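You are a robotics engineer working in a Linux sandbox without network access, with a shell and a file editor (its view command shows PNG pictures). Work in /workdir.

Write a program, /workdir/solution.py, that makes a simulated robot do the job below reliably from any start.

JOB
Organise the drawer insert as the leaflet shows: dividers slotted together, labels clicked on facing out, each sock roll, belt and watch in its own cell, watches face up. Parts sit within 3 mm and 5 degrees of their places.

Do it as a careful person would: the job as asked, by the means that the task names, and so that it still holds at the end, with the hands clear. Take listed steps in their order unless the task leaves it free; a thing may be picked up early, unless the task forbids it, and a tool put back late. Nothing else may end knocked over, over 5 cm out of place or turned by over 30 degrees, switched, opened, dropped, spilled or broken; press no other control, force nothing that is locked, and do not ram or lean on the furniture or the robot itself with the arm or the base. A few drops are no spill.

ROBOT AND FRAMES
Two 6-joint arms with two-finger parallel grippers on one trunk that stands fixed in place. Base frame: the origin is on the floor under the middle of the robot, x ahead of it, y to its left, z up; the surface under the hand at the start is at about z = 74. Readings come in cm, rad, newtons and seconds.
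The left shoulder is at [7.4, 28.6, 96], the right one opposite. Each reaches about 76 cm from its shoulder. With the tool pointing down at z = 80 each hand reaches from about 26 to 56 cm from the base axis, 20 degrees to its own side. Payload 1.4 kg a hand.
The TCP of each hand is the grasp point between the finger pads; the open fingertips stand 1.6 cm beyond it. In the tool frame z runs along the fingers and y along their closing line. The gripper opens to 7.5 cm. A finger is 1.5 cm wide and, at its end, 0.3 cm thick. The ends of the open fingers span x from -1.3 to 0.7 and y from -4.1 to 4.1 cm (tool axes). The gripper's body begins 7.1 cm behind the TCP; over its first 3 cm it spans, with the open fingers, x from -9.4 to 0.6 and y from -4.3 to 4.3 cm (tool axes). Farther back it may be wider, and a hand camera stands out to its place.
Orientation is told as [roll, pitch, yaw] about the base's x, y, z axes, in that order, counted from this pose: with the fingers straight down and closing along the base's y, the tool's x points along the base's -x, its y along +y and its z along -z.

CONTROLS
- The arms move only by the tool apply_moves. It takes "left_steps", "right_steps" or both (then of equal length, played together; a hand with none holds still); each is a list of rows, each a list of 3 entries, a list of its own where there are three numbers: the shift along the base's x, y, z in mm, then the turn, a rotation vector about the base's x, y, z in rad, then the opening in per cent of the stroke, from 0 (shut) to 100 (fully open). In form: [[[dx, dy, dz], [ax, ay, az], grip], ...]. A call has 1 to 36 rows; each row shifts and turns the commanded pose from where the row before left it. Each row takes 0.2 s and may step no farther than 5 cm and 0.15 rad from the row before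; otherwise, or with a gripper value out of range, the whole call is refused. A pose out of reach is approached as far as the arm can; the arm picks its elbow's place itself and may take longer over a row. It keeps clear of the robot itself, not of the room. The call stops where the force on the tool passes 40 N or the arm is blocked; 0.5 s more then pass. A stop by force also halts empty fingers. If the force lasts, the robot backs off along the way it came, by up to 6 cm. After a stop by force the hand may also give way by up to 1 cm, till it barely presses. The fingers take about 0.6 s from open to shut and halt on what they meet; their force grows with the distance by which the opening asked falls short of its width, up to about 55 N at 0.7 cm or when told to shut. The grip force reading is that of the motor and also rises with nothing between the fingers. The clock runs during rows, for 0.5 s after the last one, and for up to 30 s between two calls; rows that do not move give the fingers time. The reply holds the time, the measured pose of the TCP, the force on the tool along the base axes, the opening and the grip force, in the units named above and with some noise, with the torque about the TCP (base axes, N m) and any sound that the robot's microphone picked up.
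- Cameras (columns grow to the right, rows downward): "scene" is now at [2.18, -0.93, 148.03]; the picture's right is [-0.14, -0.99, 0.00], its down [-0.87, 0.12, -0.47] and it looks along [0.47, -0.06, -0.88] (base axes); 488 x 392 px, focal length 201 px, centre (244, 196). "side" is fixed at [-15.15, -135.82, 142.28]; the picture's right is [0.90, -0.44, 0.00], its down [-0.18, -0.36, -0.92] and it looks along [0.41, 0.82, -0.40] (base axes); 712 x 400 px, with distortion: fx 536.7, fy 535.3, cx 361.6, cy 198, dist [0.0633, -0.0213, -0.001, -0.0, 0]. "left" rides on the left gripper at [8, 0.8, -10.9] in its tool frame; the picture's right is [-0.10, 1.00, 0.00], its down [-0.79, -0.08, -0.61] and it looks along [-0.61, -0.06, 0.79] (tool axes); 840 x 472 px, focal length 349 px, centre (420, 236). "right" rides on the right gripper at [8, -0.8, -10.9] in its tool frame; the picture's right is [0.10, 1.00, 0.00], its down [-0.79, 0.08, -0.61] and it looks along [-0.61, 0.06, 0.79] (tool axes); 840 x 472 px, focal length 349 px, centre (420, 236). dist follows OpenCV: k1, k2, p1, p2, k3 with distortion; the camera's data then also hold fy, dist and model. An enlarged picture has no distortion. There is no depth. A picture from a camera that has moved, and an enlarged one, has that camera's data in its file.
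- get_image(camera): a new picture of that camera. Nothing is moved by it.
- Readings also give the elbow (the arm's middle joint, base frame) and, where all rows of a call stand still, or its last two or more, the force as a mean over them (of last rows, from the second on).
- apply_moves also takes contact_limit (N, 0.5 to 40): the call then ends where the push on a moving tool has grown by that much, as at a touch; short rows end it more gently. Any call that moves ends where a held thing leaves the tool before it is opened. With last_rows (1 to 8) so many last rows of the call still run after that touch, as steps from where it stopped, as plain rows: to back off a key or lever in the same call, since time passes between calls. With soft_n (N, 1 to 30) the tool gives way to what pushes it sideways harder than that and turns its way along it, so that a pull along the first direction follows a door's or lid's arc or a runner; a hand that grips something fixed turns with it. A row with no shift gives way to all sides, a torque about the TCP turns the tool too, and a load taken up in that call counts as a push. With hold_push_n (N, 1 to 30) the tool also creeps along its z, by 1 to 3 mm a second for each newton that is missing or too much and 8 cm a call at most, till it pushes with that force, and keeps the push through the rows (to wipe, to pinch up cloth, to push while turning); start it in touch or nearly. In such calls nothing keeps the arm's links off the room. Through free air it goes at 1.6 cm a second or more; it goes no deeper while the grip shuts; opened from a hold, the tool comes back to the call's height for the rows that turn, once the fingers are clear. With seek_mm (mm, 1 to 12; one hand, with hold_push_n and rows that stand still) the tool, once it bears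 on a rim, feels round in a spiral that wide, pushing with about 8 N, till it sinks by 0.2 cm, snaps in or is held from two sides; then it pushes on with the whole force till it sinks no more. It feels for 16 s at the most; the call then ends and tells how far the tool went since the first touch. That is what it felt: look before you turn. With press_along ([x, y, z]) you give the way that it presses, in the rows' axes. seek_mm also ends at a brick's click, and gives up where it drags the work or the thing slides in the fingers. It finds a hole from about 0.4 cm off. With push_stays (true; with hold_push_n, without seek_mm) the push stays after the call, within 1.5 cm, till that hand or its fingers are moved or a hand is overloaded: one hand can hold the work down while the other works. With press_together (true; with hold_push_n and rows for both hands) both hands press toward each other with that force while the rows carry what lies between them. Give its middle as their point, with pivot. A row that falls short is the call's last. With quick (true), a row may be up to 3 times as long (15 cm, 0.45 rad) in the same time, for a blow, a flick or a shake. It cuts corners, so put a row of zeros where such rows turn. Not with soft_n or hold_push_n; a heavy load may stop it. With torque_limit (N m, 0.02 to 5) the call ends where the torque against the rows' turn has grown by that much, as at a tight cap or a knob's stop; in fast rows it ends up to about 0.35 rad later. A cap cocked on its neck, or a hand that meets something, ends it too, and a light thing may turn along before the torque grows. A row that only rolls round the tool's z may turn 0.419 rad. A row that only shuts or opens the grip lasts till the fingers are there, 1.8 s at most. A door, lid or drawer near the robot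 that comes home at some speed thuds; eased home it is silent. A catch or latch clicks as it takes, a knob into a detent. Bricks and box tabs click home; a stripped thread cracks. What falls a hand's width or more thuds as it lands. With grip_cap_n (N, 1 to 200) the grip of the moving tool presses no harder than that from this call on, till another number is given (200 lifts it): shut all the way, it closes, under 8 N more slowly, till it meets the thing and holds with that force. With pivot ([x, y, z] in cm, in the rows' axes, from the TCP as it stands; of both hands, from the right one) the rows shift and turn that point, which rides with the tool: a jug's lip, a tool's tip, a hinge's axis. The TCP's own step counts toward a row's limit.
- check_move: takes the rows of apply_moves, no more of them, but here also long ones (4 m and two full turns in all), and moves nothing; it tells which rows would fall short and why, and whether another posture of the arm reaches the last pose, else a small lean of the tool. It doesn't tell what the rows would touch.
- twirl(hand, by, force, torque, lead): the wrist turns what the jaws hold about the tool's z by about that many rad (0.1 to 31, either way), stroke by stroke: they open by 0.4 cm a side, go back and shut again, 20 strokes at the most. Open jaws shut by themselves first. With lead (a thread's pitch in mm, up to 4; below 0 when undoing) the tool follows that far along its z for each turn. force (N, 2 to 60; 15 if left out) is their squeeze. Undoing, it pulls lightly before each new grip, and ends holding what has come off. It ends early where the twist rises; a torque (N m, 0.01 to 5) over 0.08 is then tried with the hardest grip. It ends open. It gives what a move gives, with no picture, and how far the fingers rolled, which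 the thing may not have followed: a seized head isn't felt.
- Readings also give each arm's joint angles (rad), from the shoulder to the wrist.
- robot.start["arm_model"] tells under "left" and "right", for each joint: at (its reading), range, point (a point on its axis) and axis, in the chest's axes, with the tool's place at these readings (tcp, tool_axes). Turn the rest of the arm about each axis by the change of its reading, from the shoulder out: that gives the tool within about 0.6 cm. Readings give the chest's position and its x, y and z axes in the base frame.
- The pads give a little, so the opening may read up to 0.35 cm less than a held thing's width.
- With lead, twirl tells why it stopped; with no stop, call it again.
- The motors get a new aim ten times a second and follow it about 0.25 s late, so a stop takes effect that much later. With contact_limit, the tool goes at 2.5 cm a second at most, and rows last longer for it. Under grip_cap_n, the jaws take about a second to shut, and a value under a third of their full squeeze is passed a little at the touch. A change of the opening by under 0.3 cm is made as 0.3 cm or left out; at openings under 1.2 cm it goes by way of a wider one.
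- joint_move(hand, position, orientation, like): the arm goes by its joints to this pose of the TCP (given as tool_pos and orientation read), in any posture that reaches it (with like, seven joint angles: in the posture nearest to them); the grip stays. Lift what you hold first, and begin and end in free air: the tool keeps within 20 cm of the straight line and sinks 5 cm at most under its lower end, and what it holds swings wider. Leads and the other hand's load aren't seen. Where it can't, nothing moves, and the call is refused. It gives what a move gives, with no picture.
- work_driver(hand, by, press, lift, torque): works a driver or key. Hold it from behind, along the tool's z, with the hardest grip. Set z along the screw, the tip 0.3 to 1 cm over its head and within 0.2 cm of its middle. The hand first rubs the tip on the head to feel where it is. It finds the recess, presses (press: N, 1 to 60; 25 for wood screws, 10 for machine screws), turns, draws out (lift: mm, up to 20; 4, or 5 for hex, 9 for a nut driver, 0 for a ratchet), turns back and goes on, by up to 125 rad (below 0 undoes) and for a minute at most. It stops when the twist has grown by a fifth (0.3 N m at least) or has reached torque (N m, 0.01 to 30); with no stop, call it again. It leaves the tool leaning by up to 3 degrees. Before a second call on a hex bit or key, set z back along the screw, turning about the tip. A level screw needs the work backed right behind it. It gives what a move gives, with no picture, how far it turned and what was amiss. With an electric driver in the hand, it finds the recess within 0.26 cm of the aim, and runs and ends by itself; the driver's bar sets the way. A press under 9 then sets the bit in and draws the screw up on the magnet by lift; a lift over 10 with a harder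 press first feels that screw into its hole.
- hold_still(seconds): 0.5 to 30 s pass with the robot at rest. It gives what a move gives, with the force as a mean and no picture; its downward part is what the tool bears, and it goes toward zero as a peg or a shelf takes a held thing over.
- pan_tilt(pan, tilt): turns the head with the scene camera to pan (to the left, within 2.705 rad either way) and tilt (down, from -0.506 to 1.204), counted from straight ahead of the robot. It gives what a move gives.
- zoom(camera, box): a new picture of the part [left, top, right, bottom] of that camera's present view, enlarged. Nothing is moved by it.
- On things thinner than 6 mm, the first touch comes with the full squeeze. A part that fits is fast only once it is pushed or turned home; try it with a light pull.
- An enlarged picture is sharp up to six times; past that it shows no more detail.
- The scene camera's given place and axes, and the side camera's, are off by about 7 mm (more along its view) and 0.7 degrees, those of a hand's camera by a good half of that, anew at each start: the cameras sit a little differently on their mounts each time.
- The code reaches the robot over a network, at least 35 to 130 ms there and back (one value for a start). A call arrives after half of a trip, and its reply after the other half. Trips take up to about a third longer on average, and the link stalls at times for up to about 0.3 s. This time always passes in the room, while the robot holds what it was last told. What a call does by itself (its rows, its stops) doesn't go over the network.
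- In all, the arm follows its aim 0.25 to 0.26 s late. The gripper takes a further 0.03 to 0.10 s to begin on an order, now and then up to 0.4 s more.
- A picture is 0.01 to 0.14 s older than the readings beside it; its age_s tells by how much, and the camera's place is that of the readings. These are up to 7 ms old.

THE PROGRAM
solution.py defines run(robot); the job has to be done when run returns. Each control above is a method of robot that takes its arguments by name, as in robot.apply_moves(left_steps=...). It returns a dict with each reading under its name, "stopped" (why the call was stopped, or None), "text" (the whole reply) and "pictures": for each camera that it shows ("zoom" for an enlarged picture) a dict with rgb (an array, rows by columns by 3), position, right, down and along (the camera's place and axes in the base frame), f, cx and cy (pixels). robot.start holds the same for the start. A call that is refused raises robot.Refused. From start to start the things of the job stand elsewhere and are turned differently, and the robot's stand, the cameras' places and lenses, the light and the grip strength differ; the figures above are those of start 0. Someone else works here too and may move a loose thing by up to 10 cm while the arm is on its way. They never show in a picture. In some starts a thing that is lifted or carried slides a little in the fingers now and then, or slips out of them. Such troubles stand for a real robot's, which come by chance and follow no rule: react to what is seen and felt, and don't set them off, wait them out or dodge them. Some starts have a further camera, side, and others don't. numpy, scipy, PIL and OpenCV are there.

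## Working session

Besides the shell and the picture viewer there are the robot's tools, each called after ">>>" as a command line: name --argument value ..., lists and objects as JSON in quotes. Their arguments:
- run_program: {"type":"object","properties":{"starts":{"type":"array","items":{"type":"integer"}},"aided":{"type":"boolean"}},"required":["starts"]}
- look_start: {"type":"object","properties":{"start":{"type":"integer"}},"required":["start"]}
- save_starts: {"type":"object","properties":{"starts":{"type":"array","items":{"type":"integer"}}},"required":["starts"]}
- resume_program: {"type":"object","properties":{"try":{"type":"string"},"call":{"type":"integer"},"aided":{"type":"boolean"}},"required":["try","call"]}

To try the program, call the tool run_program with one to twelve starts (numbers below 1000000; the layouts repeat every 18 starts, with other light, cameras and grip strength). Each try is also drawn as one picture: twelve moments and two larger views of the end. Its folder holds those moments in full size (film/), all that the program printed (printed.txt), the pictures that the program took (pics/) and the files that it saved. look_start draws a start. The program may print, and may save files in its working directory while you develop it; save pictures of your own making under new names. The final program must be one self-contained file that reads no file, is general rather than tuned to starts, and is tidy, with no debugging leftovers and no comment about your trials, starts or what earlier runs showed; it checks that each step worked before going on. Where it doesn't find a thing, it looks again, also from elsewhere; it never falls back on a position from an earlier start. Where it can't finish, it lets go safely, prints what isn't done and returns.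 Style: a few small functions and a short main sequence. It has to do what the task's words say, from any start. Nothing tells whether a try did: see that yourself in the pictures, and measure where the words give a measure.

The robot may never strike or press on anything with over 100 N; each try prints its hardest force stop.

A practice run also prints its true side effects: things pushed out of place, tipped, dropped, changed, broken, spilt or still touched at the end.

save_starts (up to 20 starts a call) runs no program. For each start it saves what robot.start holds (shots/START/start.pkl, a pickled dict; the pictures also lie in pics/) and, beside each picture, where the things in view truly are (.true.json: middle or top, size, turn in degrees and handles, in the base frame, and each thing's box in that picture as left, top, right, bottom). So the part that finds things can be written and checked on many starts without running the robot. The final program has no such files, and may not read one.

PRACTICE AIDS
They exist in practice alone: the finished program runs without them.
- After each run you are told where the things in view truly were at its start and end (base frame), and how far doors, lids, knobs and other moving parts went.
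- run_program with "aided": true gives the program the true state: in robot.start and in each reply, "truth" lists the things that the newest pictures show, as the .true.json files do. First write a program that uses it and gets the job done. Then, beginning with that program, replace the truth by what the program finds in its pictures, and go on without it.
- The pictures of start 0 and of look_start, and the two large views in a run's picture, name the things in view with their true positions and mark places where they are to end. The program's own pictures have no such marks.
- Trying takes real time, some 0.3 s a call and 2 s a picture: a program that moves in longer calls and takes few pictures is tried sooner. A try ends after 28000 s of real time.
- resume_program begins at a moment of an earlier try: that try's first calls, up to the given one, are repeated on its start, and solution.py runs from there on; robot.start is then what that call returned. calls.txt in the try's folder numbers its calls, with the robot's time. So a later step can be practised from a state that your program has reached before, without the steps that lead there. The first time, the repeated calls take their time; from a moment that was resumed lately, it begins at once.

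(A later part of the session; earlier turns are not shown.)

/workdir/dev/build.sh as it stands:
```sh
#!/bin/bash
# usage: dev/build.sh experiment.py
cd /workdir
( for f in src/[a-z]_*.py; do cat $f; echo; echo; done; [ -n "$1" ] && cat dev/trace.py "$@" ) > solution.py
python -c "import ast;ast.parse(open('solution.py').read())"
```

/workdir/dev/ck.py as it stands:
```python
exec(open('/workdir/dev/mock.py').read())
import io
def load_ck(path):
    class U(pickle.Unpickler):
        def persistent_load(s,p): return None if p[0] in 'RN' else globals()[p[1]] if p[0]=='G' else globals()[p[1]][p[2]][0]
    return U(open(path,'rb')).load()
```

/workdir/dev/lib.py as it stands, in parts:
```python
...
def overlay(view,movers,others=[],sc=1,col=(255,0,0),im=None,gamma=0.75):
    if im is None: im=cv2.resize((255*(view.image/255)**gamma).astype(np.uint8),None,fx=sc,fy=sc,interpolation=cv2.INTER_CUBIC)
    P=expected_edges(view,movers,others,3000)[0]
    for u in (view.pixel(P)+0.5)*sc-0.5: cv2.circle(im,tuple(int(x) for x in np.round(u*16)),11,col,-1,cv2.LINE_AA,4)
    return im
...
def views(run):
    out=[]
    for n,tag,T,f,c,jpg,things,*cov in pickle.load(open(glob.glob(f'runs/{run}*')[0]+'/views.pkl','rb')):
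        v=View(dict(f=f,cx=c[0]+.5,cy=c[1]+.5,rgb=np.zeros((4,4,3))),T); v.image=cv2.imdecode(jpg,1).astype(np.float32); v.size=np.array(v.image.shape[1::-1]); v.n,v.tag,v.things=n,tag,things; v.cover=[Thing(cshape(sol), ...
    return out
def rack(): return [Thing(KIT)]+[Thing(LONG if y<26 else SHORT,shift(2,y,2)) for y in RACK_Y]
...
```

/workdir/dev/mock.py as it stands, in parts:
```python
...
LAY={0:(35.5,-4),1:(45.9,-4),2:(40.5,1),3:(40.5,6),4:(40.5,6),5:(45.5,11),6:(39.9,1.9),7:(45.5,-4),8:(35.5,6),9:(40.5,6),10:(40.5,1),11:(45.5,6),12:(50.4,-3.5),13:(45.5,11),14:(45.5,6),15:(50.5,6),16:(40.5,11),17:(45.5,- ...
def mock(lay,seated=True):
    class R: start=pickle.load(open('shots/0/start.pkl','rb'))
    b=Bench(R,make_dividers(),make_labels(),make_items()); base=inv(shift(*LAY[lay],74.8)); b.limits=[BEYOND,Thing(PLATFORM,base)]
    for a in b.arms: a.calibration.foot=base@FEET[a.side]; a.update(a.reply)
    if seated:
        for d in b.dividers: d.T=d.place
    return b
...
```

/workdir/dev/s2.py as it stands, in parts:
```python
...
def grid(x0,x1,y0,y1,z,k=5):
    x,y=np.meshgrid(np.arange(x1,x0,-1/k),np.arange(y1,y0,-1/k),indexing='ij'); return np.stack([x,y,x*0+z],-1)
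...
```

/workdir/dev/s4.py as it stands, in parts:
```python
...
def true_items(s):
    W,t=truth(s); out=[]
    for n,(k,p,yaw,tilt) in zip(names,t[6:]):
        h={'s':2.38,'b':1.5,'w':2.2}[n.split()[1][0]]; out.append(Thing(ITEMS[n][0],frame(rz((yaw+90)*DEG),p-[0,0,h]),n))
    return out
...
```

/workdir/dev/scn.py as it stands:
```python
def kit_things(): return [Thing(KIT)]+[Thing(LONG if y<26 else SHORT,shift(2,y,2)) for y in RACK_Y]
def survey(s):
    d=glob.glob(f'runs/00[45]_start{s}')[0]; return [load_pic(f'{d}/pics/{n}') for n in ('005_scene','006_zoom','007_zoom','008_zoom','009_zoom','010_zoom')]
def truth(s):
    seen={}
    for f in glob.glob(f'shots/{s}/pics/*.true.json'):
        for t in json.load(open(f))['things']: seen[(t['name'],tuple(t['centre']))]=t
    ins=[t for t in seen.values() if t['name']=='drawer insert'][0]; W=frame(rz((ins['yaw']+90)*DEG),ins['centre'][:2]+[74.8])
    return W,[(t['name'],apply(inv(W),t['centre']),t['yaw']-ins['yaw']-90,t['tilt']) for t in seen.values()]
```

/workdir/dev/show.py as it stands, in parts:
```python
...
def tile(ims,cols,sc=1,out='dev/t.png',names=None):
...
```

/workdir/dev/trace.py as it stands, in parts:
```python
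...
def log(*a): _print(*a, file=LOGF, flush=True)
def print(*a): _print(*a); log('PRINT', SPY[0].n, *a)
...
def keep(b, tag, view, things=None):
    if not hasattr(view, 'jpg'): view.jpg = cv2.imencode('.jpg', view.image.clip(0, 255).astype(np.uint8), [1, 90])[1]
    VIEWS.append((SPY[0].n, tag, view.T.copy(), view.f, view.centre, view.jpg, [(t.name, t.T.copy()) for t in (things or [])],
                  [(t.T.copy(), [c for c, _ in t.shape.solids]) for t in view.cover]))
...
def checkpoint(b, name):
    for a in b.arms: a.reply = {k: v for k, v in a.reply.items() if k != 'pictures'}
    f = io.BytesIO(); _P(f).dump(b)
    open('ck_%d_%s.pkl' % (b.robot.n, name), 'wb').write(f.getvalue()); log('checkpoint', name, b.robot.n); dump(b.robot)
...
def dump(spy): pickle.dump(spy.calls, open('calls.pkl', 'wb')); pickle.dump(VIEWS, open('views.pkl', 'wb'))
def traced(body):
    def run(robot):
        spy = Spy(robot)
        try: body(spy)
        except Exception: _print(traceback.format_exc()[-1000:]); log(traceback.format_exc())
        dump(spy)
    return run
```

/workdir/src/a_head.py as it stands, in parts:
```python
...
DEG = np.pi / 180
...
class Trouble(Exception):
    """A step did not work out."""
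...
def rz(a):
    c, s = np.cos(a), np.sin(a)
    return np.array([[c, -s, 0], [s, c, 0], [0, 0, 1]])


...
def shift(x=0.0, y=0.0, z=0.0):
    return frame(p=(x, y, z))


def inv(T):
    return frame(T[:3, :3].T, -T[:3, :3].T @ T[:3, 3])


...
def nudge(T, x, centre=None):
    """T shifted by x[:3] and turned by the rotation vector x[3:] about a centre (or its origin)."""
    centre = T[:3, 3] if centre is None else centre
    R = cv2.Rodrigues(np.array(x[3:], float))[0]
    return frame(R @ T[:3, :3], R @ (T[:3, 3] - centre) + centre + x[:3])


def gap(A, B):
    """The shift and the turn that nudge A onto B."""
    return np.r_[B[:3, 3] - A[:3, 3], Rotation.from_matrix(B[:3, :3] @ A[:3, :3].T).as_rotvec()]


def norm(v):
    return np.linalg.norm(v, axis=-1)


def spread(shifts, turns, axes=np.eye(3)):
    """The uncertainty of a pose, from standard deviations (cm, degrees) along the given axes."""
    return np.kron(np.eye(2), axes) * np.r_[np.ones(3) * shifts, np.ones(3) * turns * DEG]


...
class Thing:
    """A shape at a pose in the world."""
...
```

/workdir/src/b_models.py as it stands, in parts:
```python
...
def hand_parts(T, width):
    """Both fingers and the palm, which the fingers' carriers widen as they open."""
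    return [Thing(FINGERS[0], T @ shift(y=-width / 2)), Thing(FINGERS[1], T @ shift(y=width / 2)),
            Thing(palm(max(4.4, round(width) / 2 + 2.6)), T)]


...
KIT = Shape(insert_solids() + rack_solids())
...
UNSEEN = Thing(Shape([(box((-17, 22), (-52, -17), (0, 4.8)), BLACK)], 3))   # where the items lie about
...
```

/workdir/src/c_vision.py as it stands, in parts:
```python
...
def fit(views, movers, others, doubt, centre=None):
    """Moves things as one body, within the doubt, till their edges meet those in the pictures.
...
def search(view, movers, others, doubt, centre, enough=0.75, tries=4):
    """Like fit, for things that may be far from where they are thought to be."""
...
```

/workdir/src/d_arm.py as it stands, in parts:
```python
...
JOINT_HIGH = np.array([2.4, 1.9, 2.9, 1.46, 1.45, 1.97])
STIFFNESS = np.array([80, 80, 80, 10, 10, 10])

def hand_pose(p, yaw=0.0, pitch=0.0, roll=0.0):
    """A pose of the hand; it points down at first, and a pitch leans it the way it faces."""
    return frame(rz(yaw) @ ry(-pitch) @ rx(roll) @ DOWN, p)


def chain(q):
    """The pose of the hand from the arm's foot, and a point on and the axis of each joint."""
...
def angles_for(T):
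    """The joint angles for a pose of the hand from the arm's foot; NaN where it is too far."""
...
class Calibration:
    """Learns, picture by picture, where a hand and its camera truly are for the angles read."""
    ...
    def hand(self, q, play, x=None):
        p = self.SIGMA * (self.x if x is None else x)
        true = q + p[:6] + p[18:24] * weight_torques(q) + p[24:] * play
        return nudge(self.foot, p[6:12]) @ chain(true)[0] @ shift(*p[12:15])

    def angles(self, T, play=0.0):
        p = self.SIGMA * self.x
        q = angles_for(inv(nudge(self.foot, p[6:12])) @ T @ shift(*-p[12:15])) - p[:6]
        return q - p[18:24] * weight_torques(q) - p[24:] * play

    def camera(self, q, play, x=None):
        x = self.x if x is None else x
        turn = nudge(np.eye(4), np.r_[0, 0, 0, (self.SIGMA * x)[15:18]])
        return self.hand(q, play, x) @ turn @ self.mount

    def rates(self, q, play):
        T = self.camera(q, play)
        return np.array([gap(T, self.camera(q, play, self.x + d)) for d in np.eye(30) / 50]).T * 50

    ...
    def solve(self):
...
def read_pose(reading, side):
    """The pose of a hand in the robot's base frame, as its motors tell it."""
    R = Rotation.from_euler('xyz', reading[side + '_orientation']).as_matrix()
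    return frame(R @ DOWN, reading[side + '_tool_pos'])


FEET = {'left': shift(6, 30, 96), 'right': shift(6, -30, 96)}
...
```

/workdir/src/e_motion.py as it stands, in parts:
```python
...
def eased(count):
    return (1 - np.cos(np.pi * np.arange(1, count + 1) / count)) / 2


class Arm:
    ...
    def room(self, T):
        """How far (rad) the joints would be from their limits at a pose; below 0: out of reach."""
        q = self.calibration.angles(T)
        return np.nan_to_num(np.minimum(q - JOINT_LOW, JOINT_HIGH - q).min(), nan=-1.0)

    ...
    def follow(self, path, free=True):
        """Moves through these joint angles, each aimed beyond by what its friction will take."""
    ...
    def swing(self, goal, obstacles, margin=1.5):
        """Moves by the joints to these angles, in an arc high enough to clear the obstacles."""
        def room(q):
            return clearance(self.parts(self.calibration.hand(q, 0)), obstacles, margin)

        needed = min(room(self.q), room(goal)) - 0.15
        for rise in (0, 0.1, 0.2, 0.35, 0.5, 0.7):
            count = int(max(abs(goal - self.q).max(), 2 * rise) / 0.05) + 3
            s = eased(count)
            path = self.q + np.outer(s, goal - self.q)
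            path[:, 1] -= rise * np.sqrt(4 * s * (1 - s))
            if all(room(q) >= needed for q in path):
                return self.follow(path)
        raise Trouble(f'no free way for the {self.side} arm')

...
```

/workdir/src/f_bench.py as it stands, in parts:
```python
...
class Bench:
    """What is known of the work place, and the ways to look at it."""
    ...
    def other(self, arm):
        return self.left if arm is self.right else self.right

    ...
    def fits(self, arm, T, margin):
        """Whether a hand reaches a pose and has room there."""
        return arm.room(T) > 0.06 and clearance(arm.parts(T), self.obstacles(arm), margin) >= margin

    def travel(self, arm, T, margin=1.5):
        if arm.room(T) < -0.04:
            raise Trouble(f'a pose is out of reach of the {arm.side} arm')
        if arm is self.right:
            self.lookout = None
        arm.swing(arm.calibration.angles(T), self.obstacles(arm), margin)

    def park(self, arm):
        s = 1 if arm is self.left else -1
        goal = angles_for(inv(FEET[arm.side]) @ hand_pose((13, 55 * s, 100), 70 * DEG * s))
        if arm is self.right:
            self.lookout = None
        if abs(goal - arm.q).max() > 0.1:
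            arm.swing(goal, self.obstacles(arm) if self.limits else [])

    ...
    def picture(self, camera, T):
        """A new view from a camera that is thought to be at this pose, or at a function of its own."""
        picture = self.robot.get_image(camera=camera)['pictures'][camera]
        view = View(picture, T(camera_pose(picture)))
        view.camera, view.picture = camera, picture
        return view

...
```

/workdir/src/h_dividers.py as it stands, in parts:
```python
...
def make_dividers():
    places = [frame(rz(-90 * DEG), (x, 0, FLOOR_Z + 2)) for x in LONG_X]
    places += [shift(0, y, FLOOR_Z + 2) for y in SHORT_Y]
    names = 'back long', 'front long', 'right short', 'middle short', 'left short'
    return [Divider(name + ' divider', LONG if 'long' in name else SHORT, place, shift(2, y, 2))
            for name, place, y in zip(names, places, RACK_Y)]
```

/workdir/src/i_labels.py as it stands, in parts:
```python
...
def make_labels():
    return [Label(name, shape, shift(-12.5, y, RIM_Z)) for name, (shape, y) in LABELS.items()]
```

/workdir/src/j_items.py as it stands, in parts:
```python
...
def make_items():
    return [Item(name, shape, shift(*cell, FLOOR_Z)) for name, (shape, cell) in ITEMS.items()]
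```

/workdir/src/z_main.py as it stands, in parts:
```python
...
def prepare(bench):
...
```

>>> resume_program --try "019_start18" --call 64

```text
start 18: the program ran to its end; ended at 225 s after 20 calls; force stops 0; side effects: none; picture: runs/021_start18/film.png
truly, at the start (base frame, cm): drawer insert middle [35.5, -4.0, 78.0], turned -90.0 degrees; long divider middle [37.5, 16.5, 76.8], turned 0.0 degrees; long divider middle [37.5, 20.3, 76.8], turned 0.0 degrees; short divider middle [37.5, 24.1, 76.8], turned 0.0 degrees; short divider middle [37.5, 27.9, 76.8], turned 0.0 degrees; short divider middle [37.5, 31.7, 76.8], turned 0.0 degrees; sock roll middle [41.9, -26.0, 77.2], turned -96.0 degrees; sock roll middle [24.5, -34.8, 77.2], turned -90.0 degrees; sock roll middle [41.9, -43.6, 77.2], turned -84.0 degrees; sock roll middle [33.2, -26.0, 77.2], turned -96.0 degrees; sock roll middle [50.6, -30.6, 77.2], turned 127.0 degrees; sock roll middle [33.8, -45.8, 77.2], turned -98.0 degrees; coiled belt middle [50.6, -43.6, 76.3], turned -90.0 degrees; coiled belt middle [24.5, -26.0, 76.3], turned 20.0 degrees; coiled belt middle [33.2, -34.8, 76.3], turned 130.0 degrees; padded watch middle [53.0, -53.6, 76.2], turned 159.0 degrees
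truly, at the end (base frame, cm): drawer insert middle [35.5, -4.0, 78.0], turned -90.0 degrees; long divider middle [37.5, 16.5, 76.8], turned 0.0 degrees; long divider middle [37.5, 20.3, 76.8], turned 0.0 degrees; short divider middle [37.5, 24.1, 76.8], turned 0.0 degrees; short divider middle [37.5, 27.9, 76.8], turned 0.0 degrees; short divider middle [37.5, 31.7, 76.8], turned 0.0 degrees; sock roll middle [41.9, -26.0, 77.2], turned -96.0 degrees; sock roll middle [24.5, -34.8, 77.2], turned -90.0 degrees; sock roll middle [41.9, -43.6, 77.2], turned -84.0 degrees; sock roll middle [33.2, -26.0, 77.2], turned -96.0 degrees; sock roll middle [50.6, -30.6, 77.2], turned 127.0 degrees; sock roll middle [33.8, -45.8, 77.2], turned -98.0 degrees; coiled belt middle [50.6, -43.6, 76.3], turned -90.0 degrees; coiled belt middle [24.5, -26.0, 76.3], turned 20.0 degrees; coiled belt middle [33.2, -34.8, 76.3], turned 130.0 degrees; padded watch middle [53.0, -53.6, 76.2], turned 159.0 degrees
Traceback (most recent call last):
  File "solution.py", line 1682, in run
    try: body(spy)
         ~~~~^^^^^
  File "solution.py", line 1706, in body
    for T in got: shot(T, 'cal')
                  ~~~~^^^^^^^^^^
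  File "solution.py", line 1690, in shot
    bench.travel(arm, T, 2)
    ~~~~~~~~~~~~^^^^^^^^^^^
  File "solution.py", line 968, in travel
    arm.swing(arm.calibration.angles(T), self.obstacles(arm), margin)
    ~~~~~~~~~^^^^^^^^^^^^^^^^^^^^^^^^^^^^^^^^^^^^^^^^^^^^^^^^^^^^^^^^
  File "solution.py", line 908, in swing
    raise Trouble(f'no free way for the {self.side} arm')
<run_path>.Trouble: no free way for the right arm
```

```bash
cd /workdir; cat runs/021_start18/log.txt | grep shot; cat > dev/k4.py <<'E'
__name__='x'; exec(open('/workdir/dev/s4.py').read()); exec(open('/workdir/dev/ck.py').read())
b=load_ck(glob.glob('runs/019_start18/ck_64*')[0]); c=b.right.calibration
C={n:r for n,_,_,r in pickle.load(open('runs/021_start18/calls.pkl','rb'))}
ims=[]
for v in views('021'):
    q=angles_for(inv(FEET['right'])@read_pose(C[v.n-1],'right'))
    kit=[Thing(KIT)]+true_items(0); ims.append(overlay(v,kit))
    sh,info=search(v,kit,[],spread(.6,1.5),v.T[:3,3],0.9,4)
    X=inv(kit[0].T); d=gap(v.T,X@v.T)
    print(v.n,q,'share %.2f'%sh,d*[1,1,1,57,57,57],'tip',gap(c.hand(q,0),X@c.hand(q,0))[:3])
tile(ims[:9],3,0.7)
E
python dev/k4.py
```

```text
shot 66 far [-0.47  0.72  1.44  0.39  0.04  0.14] [-1.  1. -1. -1. -1.  1.]
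shot 68 far [-0.42  0.77  1.35  0.51 -0.32 -0.52] [ 1.  1. -1.  1. -1. -1.]
shot 70 far [-0.47  0.88  1.12  0.72  0.01  0.14] [-1.  1. -1.  1.  1.  1.]
shot 72 far [-0.45  0.91  1.06  0.8  -0.22 -0.52] [ 1.  1. -1.  1. -1. -1.]
shot 74 far [-0.46  1.02  0.85  0.95 -0.    0.14] [-1.  1. -1.  1.  1.  1.]
shot 76 far [-0.47  1.03  0.82  1.01 -0.17 -0.53] [-1.  1. -1.  1. -1. -1.]
shot 78 far [-0.46  1.09  0.71  1.06 -0.01  0.13] [ 1.  1. -1.  1.  1.  1.]
shot 80 far [-0.47  1.08  0.72  1.09 -0.14 -0.52] [-1. -1.  1.  1. -1. -1.]
shot 82 far [-0.47  0.88  1.11  0.72  0.01  0.14] [ 1. -1.  1. -1.  1.  1.]
shot 84 far [-0.45  0.92  1.05  0.8  -0.23 -0.53] [ 1.  1. -1.  1. -1. -1.]
    for T in got: shot(T, 'cal')
  File "solution.py", line 1690, in shot
66 [-0.47  0.72  1.44  0.39  0.04  0.14] share 0.57 [ 0.08 -0.09 -0.33  1.26 -0.81 -0.26] tip [ 0.14 -0.02 -0.24]
68 [-0.42  0.77  1.35  0.51 -0.32 -0.52] share 0.71 [-0.07 -0.12 -0.54  0.42 -1.73 -0.13] tip [ 0.08 -0.1  -0.4 ]
70 [-0.47  0.88  1.12  0.72  0.01  0.14] share 0.52 [ 0.03 -0.12 -0.19  0.98 -0.09 -0.03] tip [ 0.04  0.01 -0.23]
72 [-0.45  0.91  1.06  0.8  -0.22 -0.52] share 0.62 [-0.67 -0.39 -0.52  0.5  -1.23  2.83] tip [-0.06  0.02 -0.45]
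74 [-0.46  1.02  0.85  0.95 -0.    0.14] share 0.61 [-0.62  0.25 -0.45  0.38 -0.44  0.28] tip [-0.54  0.36 -0.39]
76 [-0.47  1.03  0.82  1.01 -0.17 -0.53] share 0.64 [-0.68  0.1  -0.48  0.91 -0.62  0.17] tip [-0.55  0.26 -0.55]
78 [-0.46  1.09  0.71  1.06 -0.01  0.13] share 0.66 [-0.98  0.52 -0.58  0.09 -0.8   0.38] tip [-0.83  0.6  -0.45]
80 [-0.47  1.08  0.72  1.09 -0.14 -0.52] share 0.65 [-0.99  0.17 -0.48  0.87 -1.    0.58] tip [-0.75  0.37 -0.5 ]
82 [-0.47  0.88  1.11  0.72  0.01  0.14] share 0.54 [-0.24 -0.09 -0.31  0.72 -1.23  0.2 ] tip [-0.07  0.05 -0.11]
84 [-0.45  0.92  1.05  0.8  -0.23 -0.53] share 0.62 [-0.12  0.08 -0.46  0.3  -0.82 -0.4 ] tip [-0.08  0.07 -0.41]
```

View /workdir/dev/t.png

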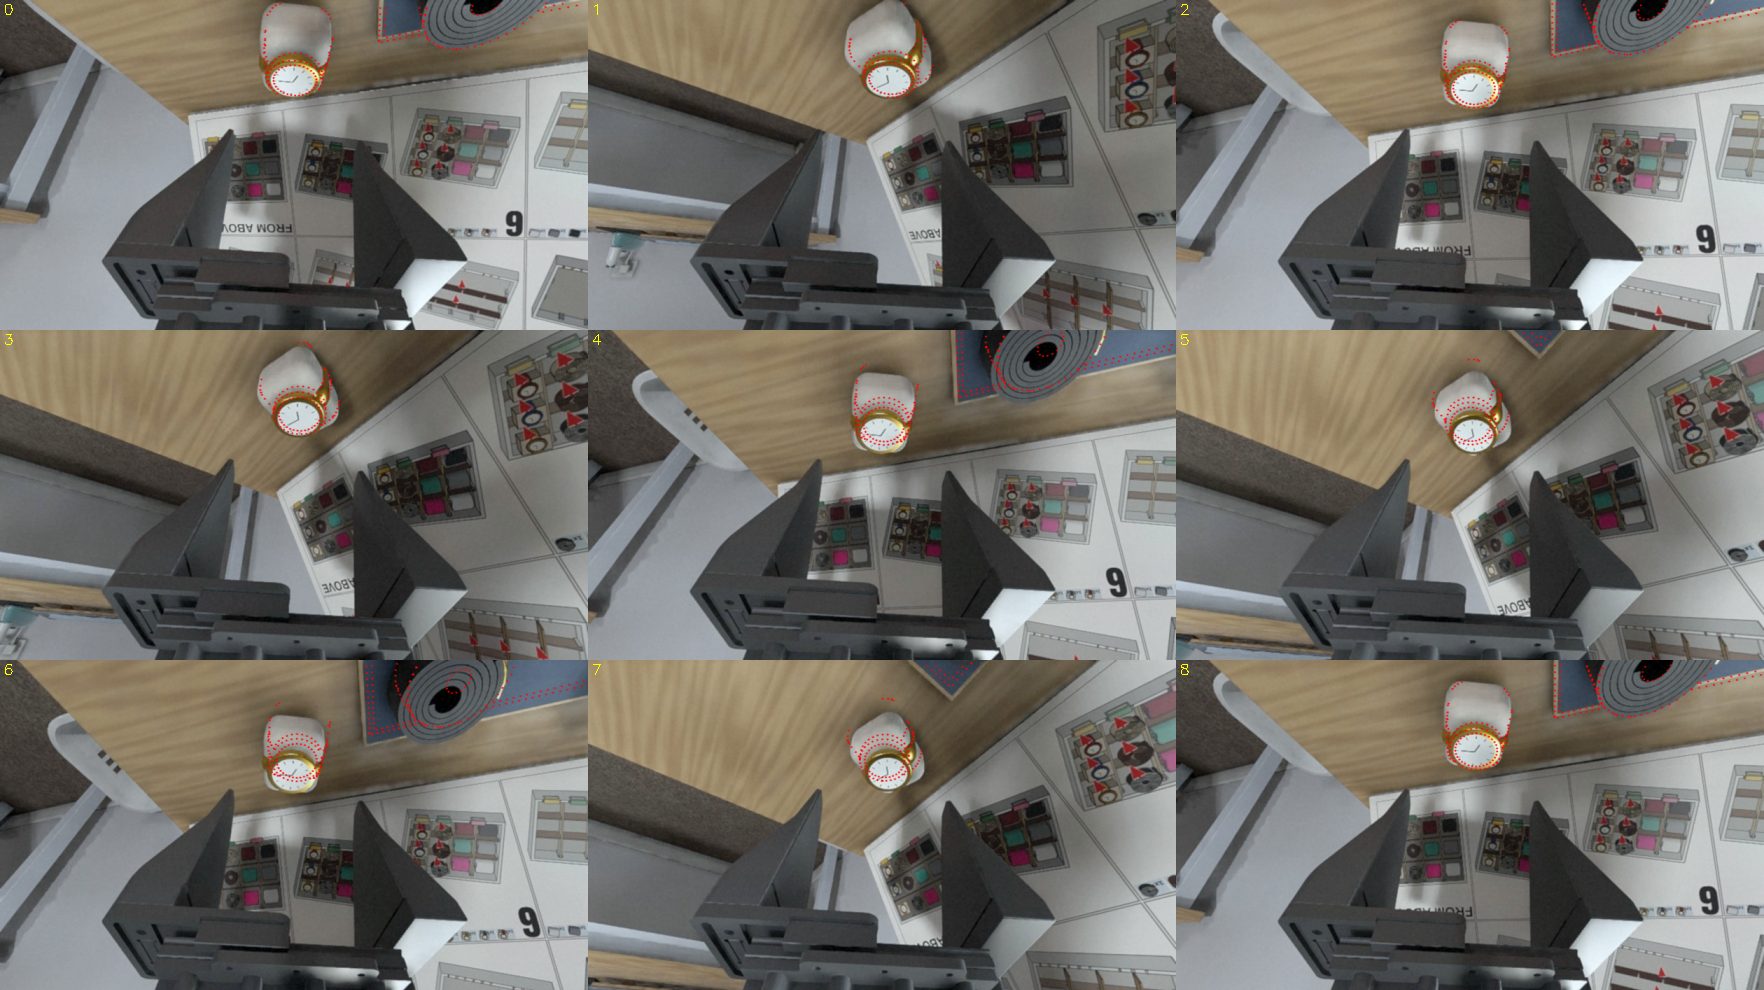

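```bash
cd /workdir; python - <<'E'
p='src/e_motion.py'; s=open(p).read()
a=s.index("        for rise in (0, 0.1, 0.2, 0.35, 0.5, 0.7):"); b=s.index("        raise Trouble(f'no free way")
s=s[:a]+'''        for rise, tuck in ((0, 0), (0.1, 0), (0.2, 0), (0.35, 0), (0.1, 0.4), (0.2, 0.7), (0.5, 0), (0, 1),
                           (0.35, 1)):
            s = eased(int(max(abs(goal - self.q).max(), 2 * rise + tuck) / 0.05) + 3)
            path, arc = self.q + np.outer(s, goal - self.q), 4 * s * (1 - s)
            path[:, 1:4] += tuck * arc[:, None] * (TUCKED - path[:, 1:4])
            path[:, 1] -= rise * np.sqrt(arc)
            if all(room(q) >= needed for q in path):
                return self.follow(path)
'''+s[b:]
s=s.replace("in an arc high enough to clear the obstacles","in an arc high or near enough to clear the obstacles")
open(p,'w').write(s)
p='src/d_arm.py'; s=open(p).read()
s=s.replace("STIFFNESS =","TUCKED = np.array([0.1, 1.7, 1.1])       # shoulder, elbow and wrist that hold the hand high and near\nSTIFFNESS =")
open(p,'w').write(s)
E
cat > dev/x9.py <<'E'
def body(robot):
    dividers, labels, items = make_dividers(), make_labels(), make_items()
    bench = Bench(robot, dividers, labels, items)
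    prepare(bench); checkpoint(bench, 'cal')
    DATA = []; rng = np.random.default_rng(1)
    for arm in bench.arms[::-1]:
        bench.park(bench.other(arm))
        for lo, hi in ((0.52, 0.62), (0.62, 0.75), (0.75, 0.9), (0.9, 1.05), (1.05, 1.3), (1.3, 1.7), (1.7, 2.6)):
            got = []
            for _ in range(40000):
                T = hand_pose(rng.uniform((-14, -25, 9), (18, 40, 17)), rng.uniform(-2.6, 2.6), rng.uniform(-.4, .75), rng.uniform(-.2, .2))
                if arm.room(T) < 0.06 or not lo < arm.calibration.angles(T)[2] < hi: continue
                C = T @ arm.calibration.mount; aim = C[:3, 3] - C[:3, 2] * C[2, 3] / C[2, 2]
                if abs(aim[0]) < 14 and -16 < aim[1] < 36 and bench.fits(arm, T, 3): got.append(T)
                if len(got) == 5: break
            for T in sorted(got, key=lambda T: T[1, 3]):
                try: bench.travel(arm, T, 2.5)
                except Trouble as t: log(t); continue
                v = bench.picture(arm.side, lambda _: arm.calibration.camera(arm.q, arm.play)); v.cover = hand_parts(v.T @ inv(arm.calibration.mount), arm.width)
                keep(None, 'cal', v); DATA.append((robot.n, arm.side, arm.q, arm.play))
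    pickle.dump(DATA, open('data.pkl', 'wb'))
run = traced(body)
E
dev/build.sh dev/x9.py
```

```text
(no output)
```

>>> run_program --starts '[18,29,33]'

```text
start 18: the program ran to its end; ended at 649 s after 211 calls; force stops 0; side effects: none; picture: runs/022_start18/film.png
truly, at the start (base frame, cm): drawer insert middle [35.5, -4.0, 78.0], turned -90.0 degrees; long divider middle [37.5, 16.5, 76.8], turned 0.0 degrees; long divider middle [37.5, 20.3, 76.8], turned 0.0 degrees; short divider middle [37.5, 24.1, 76.8], turned 0.0 degrees; short divider middle [37.5, 27.9, 76.8], turned 0.0 degrees; short divider middle [37.5, 31.7, 76.8], turned 0.0 degrees; sock roll middle [41.9, -26.0, 77.2], turned -96.0 degrees; sock roll middle [24.5, -34.8, 77.2], turned -90.0 degrees; sock roll middle [41.9, -43.6, 77.2], turned -84.0 degrees; sock roll middle [33.2, -26.0, 77.2], turned -96.0 degrees; sock roll middle [50.6, -30.6, 77.2], turned 127.0 degrees; sock roll middle [33.8, -45.8, 77.2], turned -98.0 degrees; coiled belt middle [50.6, -43.6, 76.3], turned -90.0 degrees; coiled belt middle [24.5, -26.0, 76.3], turned 20.0 degrees; coiled belt middle [33.2, -34.8, 76.3], turned 130.0 degrees; padded watch middle [53.0, -53.6, 76.2], turned 159.0 degrees
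truly, at the end (base frame, cm): drawer insert middle [35.5, -4.0, 78.0], turned -90.0 degrees; long divider middle [37.5, 16.5, 76.8], turned 0.0 degrees; long divider middle [37.5, 20.3, 76.8], turned 0.0 degrees; short divider middle [37.5, 24.1, 76.8], turned 0.0 degrees; short divider middle [37.5, 27.9, 76.8], turned 0.0 degrees; short divider middle [37.5, 31.7, 76.8], turned 0.0 degrees; sock roll middle [41.9, -26.0, 77.2], turned -96.0 degrees; sock roll middle [24.5, -34.8, 77.2], turned -90.0 degrees; sock roll middle [41.9, -43.6, 77.2], turned -84.0 degrees; sock roll middle [33.2, -26.0, 77.2], turned -96.0 degrees; sock roll middle [50.6, -30.6, 77.2], turned 127.0 degrees; sock roll middle [33.8, -45.8, 77.2], turned -98.0 degrees; coiled belt middle [50.6, -43.6, 76.3], turned -90.0 degrees; coiled belt middle [24.5, -26.0, 76.3], turned 20.0 degrees; coiled belt middle [33.2, -34.8, 76.3], turned 130.0 degrees; padded watch middle [53.0, -53.6, 76.2], turned 159.0 degrees

start 29: the program ran to its end; ended at 671 s after 219 calls; force stops 0; side effects: none; picture: runs/022_start29/film.png
truly, at the start (base frame, cm): drawer insert middle [45.5, 6.0, 78.0], turned -90.0 degrees; long divider middle [47.5, 26.5, 76.8], turned 0.0 degrees; long divider middle [47.5, 30.3, 76.8], turned 0.0 degrees; short divider middle [47.5, 34.1, 76.8], turned 0.0 degrees; short divider middle [47.5, 37.9, 76.8], turned 0.0 degrees; short divider middle [47.5, 41.7, 76.8], turned 0.0 degrees; sock roll middle [51.9, -16.0, 77.2], turned -96.0 degrees; sock roll middle [34.5, -24.8, 77.2], turned -90.0 degrees; sock roll middle [51.9, -33.6, 77.2], turned -84.0 degrees; sock roll middle [43.2, -16.0, 77.2], turned -96.0 degrees; sock roll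 middle [59.5, -31.2, 77.2], turned -106.0 degrees; sock roll middle [43.2, -33.6, 77.2], turned -84.0 degrees; coiled belt middle [61.9, -42.4, 75.5], turned 108.0 degrees; coiled belt middle [34.5, -16.0, 76.3], turned 20.0 degrees; coiled belt middle [43.2, -24.8, 76.3], turned 130.0 degrees; padded watch middle [59.8, -18.8, 77.0], turned 14.0 degrees
truly, at the end (base frame, cm): drawer insert middle [45.5, 6.0, 78.0], turned -90.0 degrees; long divider middle [47.5, 26.5, 76.8], turned 0.0 degrees; long divider middle [47.5, 30.3, 76.8], turned 0.0 degrees; short divider middle [47.5, 34.1, 76.8], turned 0.0 degrees; short divider middle [47.5, 37.9, 76.8], turned 0.0 degrees; short divider middle [47.5, 41.7, 76.8], turned 0.0 degrees; sock roll middle [51.9, -16.0, 77.2], turned -96.0 degrees; sock roll middle [34.5, -24.8, 77.2], turned -90.0 degrees; sock roll middle [51.9, -33.6, 77.2], turned -84.0 degrees; sock roll middle [43.2, -16.0, 77.2], turned -96.0 degrees; sock roll middle [59.5, -31.2, 77.2], turned -106.0 degrees; sock roll middle [43.2, -33.6, 77.2], turned -84.0 degrees; coiled belt middle [61.9, -42.4, 75.5], turned 108.0 degrees; coiled belt middle [34.5, -16.0, 76.3], turned 20.0 degrees; coiled belt middle [43.2, -24.8, 76.3], turned 130.0 degrees; padded watch middle [59.8, -18.8, 77.0], turned 14.0 degrees

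start 33: the program ran to its end; ended at 635 s after 214 calls; force stops 0; side effects: none; picture: runs/022_start33/film.png
truly, at the start (base frame, cm): drawer insert middle [50.5, 6.0, 78.0], turned -90.0 degrees; long divider middle [52.5, 26.5, 76.8], turned 0.0 degrees; long divider middle [52.5, 30.3, 76.8], turned 0.0 degrees; short divider middle [52.5, 34.1, 76.8], turned 0.0 degrees; short divider middle [52.5, 37.9, 76.8], turned 0.0 degrees; short divider middle [52.5, 41.7, 76.8], turned 0.0 degrees; sock roll middle [56.9, -16.0, 77.2], turned -96.0 degrees; sock roll middle [39.5, -24.8, 77.2], turned -90.0 degrees; sock roll middle [56.9, -33.6, 77.2], turned -84.0 degrees; sock roll middle [48.2, -16.0, 77.2], turned -96.0 degrees; sock roll middle [64.9, -27.8, 77.2], turned 92.0 degrees; sock roll middle [48.2, -33.6, 77.2], turned -84.0 degrees; coiled belt middle [66.1, -36.9, 76.3], turned -39.0 degrees; coiled belt middle [39.7, -17.6, 76.3], turned -1.0 degrees; coiled belt middle [48.2, -24.8, 76.3], turned 130.0 degrees; padded watch middle [68.4, -10.2, 77.0], turned 119.0 degrees
truly, at the end (base frame, cm): drawer insert middle [50.5, 6.0, 78.0], turned -90.0 degrees; long divider middle [52.5, 26.5, 76.8], turned 0.0 degrees; long divider middle [52.5, 30.3, 76.8], turned 0.0 degrees; short divider middle [52.5, 34.1, 76.8], turned 0.0 degrees; short divider middle [52.5, 37.9, 76.8], turned 0.0 degrees; short divider middle [52.5, 41.7, 76.8], turned 0.0 degrees; sock roll middle [56.9, -16.0, 77.2], turned -96.0 degrees; sock roll middle [39.5, -24.8, 77.2], turned -90.0 degrees; sock roll middle [56.9, -33.6, 77.2], turned -84.0 degrees; sock roll middle [48.2, -16.0, 77.2], turned -96.0 degrees; sock roll middle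 [64.9, -27.8, 77.2], turned 92.0 degrees; sock roll middle [48.2, -33.6, 77.2], turned -84.0 degrees; coiled belt middle [66.1, -36.9, 76.3], turned -39.0 degrees; coiled belt middle [39.7, -17.6, 76.3], turned -1.0 degrees; coiled belt middle [48.2, -24.8, 76.3], turned 130.0 degrees; padded watch middle [68.4, -10.2, 77.0], turned 119.0 degrees
```

```bash
cd /workdir; cat > dev/k5.py <<'E'
__name__='x'; exec(open('/workdir/dev/ck.py').read())
OUT={}
for st in (18,29,33):
    run='022_start%d'%st; b=load_ck(glob.glob(f'runs/{run}/ck_*')[0]); D={d[0]:d for d in pickle.load(open(f'runs/{run}/data.pkl','rb'))}
    for a in b.arms: OUT[st,a.side]=dict(foot=a.calibration.foot,mount=a.calibration.mount,cal=[(q,p,cam,info) for q,p,r,cam,info in a.calibration.sightings],test=[],x=a.calibration.x)
    for v in views(run):
        if v.tag!='cal': continue
        _,side,q,play=D[v.n]; kit=rack()
        sh,info=search(v,kit,[UNSEEN]+b.limits[1:],spread(.5,.5),v.T[:3,3],0.7,3)
        cam=inv(kit[0].T)@v.T; v.T=cam; kit=rack(); sh,info=fit([v],kit,[UNSEEN]+b.limits[1:],spread(.15,.3),cam[:3,3]); cam=inv(kit[0].T)@cam
        info=np.linalg.solve(np.eye(6)+info@Calibration.NOISE@Calibration.NOISE.T,info)
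        if sh>.5: OUT[st,side]['test'].append((q,play,cam,info))
pickle.dump(OUT,open('dev/cal22.pkl','wb'))
E
python dev/k5.py; cat > dev/k6.py <<'E'
__name__='x'; exec(open('/workdir/dev/mock.py').read())
OUT=pickle.load(open('dev/cal22.pkl','rb'))
import matplotlib; matplotlib.use('Agg'); import matplotlib.pyplot as plt
fig,ax=plt.subplots(2,3,figsize=(15,8))
for k,((st,side),d) in enumerate(OUT.items()):
    c=Calibration(d['foot'],d['mount']); c.x=d['x'].copy()
    for q,p,cam,info in d['cal']+d['test']:
        if q[2]>1.2: c.sightings.append((q,p,c.rates(q,p),cam,info))
    c.solve(); P=c.SIGMA*c.x; true=inv(shift(*LAY[st%18],74.8))@FEET[side]; off=gap(true,nudge(c.foot,P[6:12]))
    print(st,side,len(d['test']),len(c.sightings),'foot',off*[1,1,1,57,57,57],'zero',P[:6]/DEG)
    R=[]
    for q,p,cam,info in d['test']:
        H=c.hand(q,p); X=cam@inv(c.camera(q,p)); e=gap(H,X@H); pts=chain(q)[1]; u=pts[3]-pts[1]; u/=norm(u); t=rz(q[0])[:,1]; n=np.cross(u,t)
        R.append([q[2],e[:3]@u,e[:3]@t,e[:3]@n,e[3:]@t*57,off[:3]@u])
    R=np.array(R); A=ax[k%2,k//2]
    for j,l in enumerate(('u','t','n','pitch','c.u')): A.plot(R[:,0],R[:,j+1],'.' if j else 'o',label=l)
    A.set_title(f'{st} {side}'); A.grid(); A.legend()
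plt.tight_layout(); plt.savefig('dev/t.png',dpi=90)
E
python dev/k6.py
```

```text
Traceback (most recent call last):
  File "/workdir/dev/k6.py", line 3, in <module>
    import matplotlib; matplotlib.use('Agg'); import matplotlib.pyplot as plt
    ^^^^^^^^^^^^^^^^^
ModuleNotFoundError: No module named 'matplotlib'
```

```bash
cd /workdir; cat > dev/k6.py <<'E'
__name__='x'; exec(open('/workdir/dev/mock.py').read())
OUT=pickle.load(open('dev/cal22.pkl','rb')); ims=[]
for k,((st,side),d) in enumerate(OUT.items()):
    c=Calibration(d['foot'],d['mount']); c.x=d['x'].copy()
    for q,p,cam,info in d['cal']+d['test']:
        if q[2]>1.2: c.sightings.append((q,p,c.rates(q,p),cam,info))
    c.solve(); P=c.SIGMA*c.x; true=inv(shift(*LAY[st%18],74.8))@FEET[side]; off=gap(true,nudge(c.foot,P[6:12]))
    print(st,side,len(d['test']),len(c.sightings),'foot',off*[1,1,1,57,57,57],'zero',P[:6]/DEG)
    im=np.full((330,480,3),255,np.uint8); px=lambda x,y:(int((x-.45)*300),int(165-y*90))
    for y in (-1,0,1): cv2.line(im,px(0,y),px(3,y),(200,200,200))
    for x in (.5,1,1.5): cv2.line(im,px(x,-2),px(x,2),(200,200,200))
    for q,p,cam,info in d['test']:
        H=c.hand(q,p); X=cam@inv(c.camera(q,p)); e=gap(H,X@H); pts=chain(q)[1]; u=pts[3]-pts[1]; u/=norm(u); t=rz(q[0])[:,1]; n=np.cross(u,t)
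        for y,col,r in zip([e[:3]@u,e[:3]@t,e[:3]@n,e[3:]@t*57,-off[:3]@u],[(255,0,0),(0,160,0),(0,0,255),(200,160,0),(0,0,0)],[4,2,2,2,2]): cv2.circle(im,px(q[2],y),r,col,-1)
    ims.append(im)
tile(ims,3)
E
python dev/k6.py
```

```text
18 left 32 20 foot [-0.67 -0.09  0.19  0.1  -0.92 -0.11] zero [ 0.12  0.28  0.15 -2.05  0.23 -0.18]
18 right 35 21 foot [ 1.85 -0.23 -0.48 -0.32 -0.67 -0.3 ] zero [-0.41 -0.31  0.27  4.04  2.09 -1.95]
29 left 35 17 foot [-0.69  0.09  0.04  0.17 -0.51 -0.13] zero [ 0.97 -0.21  0.04 -1.73 -2.88 -2.95]
29 right 33 11 foot [-0.5   0.25  0.32  0.05 -0.9  -0.24] zero [ 0.67  0.97 -0.06 -1.45 -1.92 -0.04]
33 left 32 14 foot [ 0.26 -0.29 -0.37 -0.09 -0.78 -0.38] zero [ 0.08 -0.13 -0.32  0.72  1.26 -1.35]
33 right 35 13 foot [ 0.94 -0.35  0.15 -0.49 -0.59 -0.44] zero [-0.07  0.34  0.35  1.6   2.63  0.27]
```

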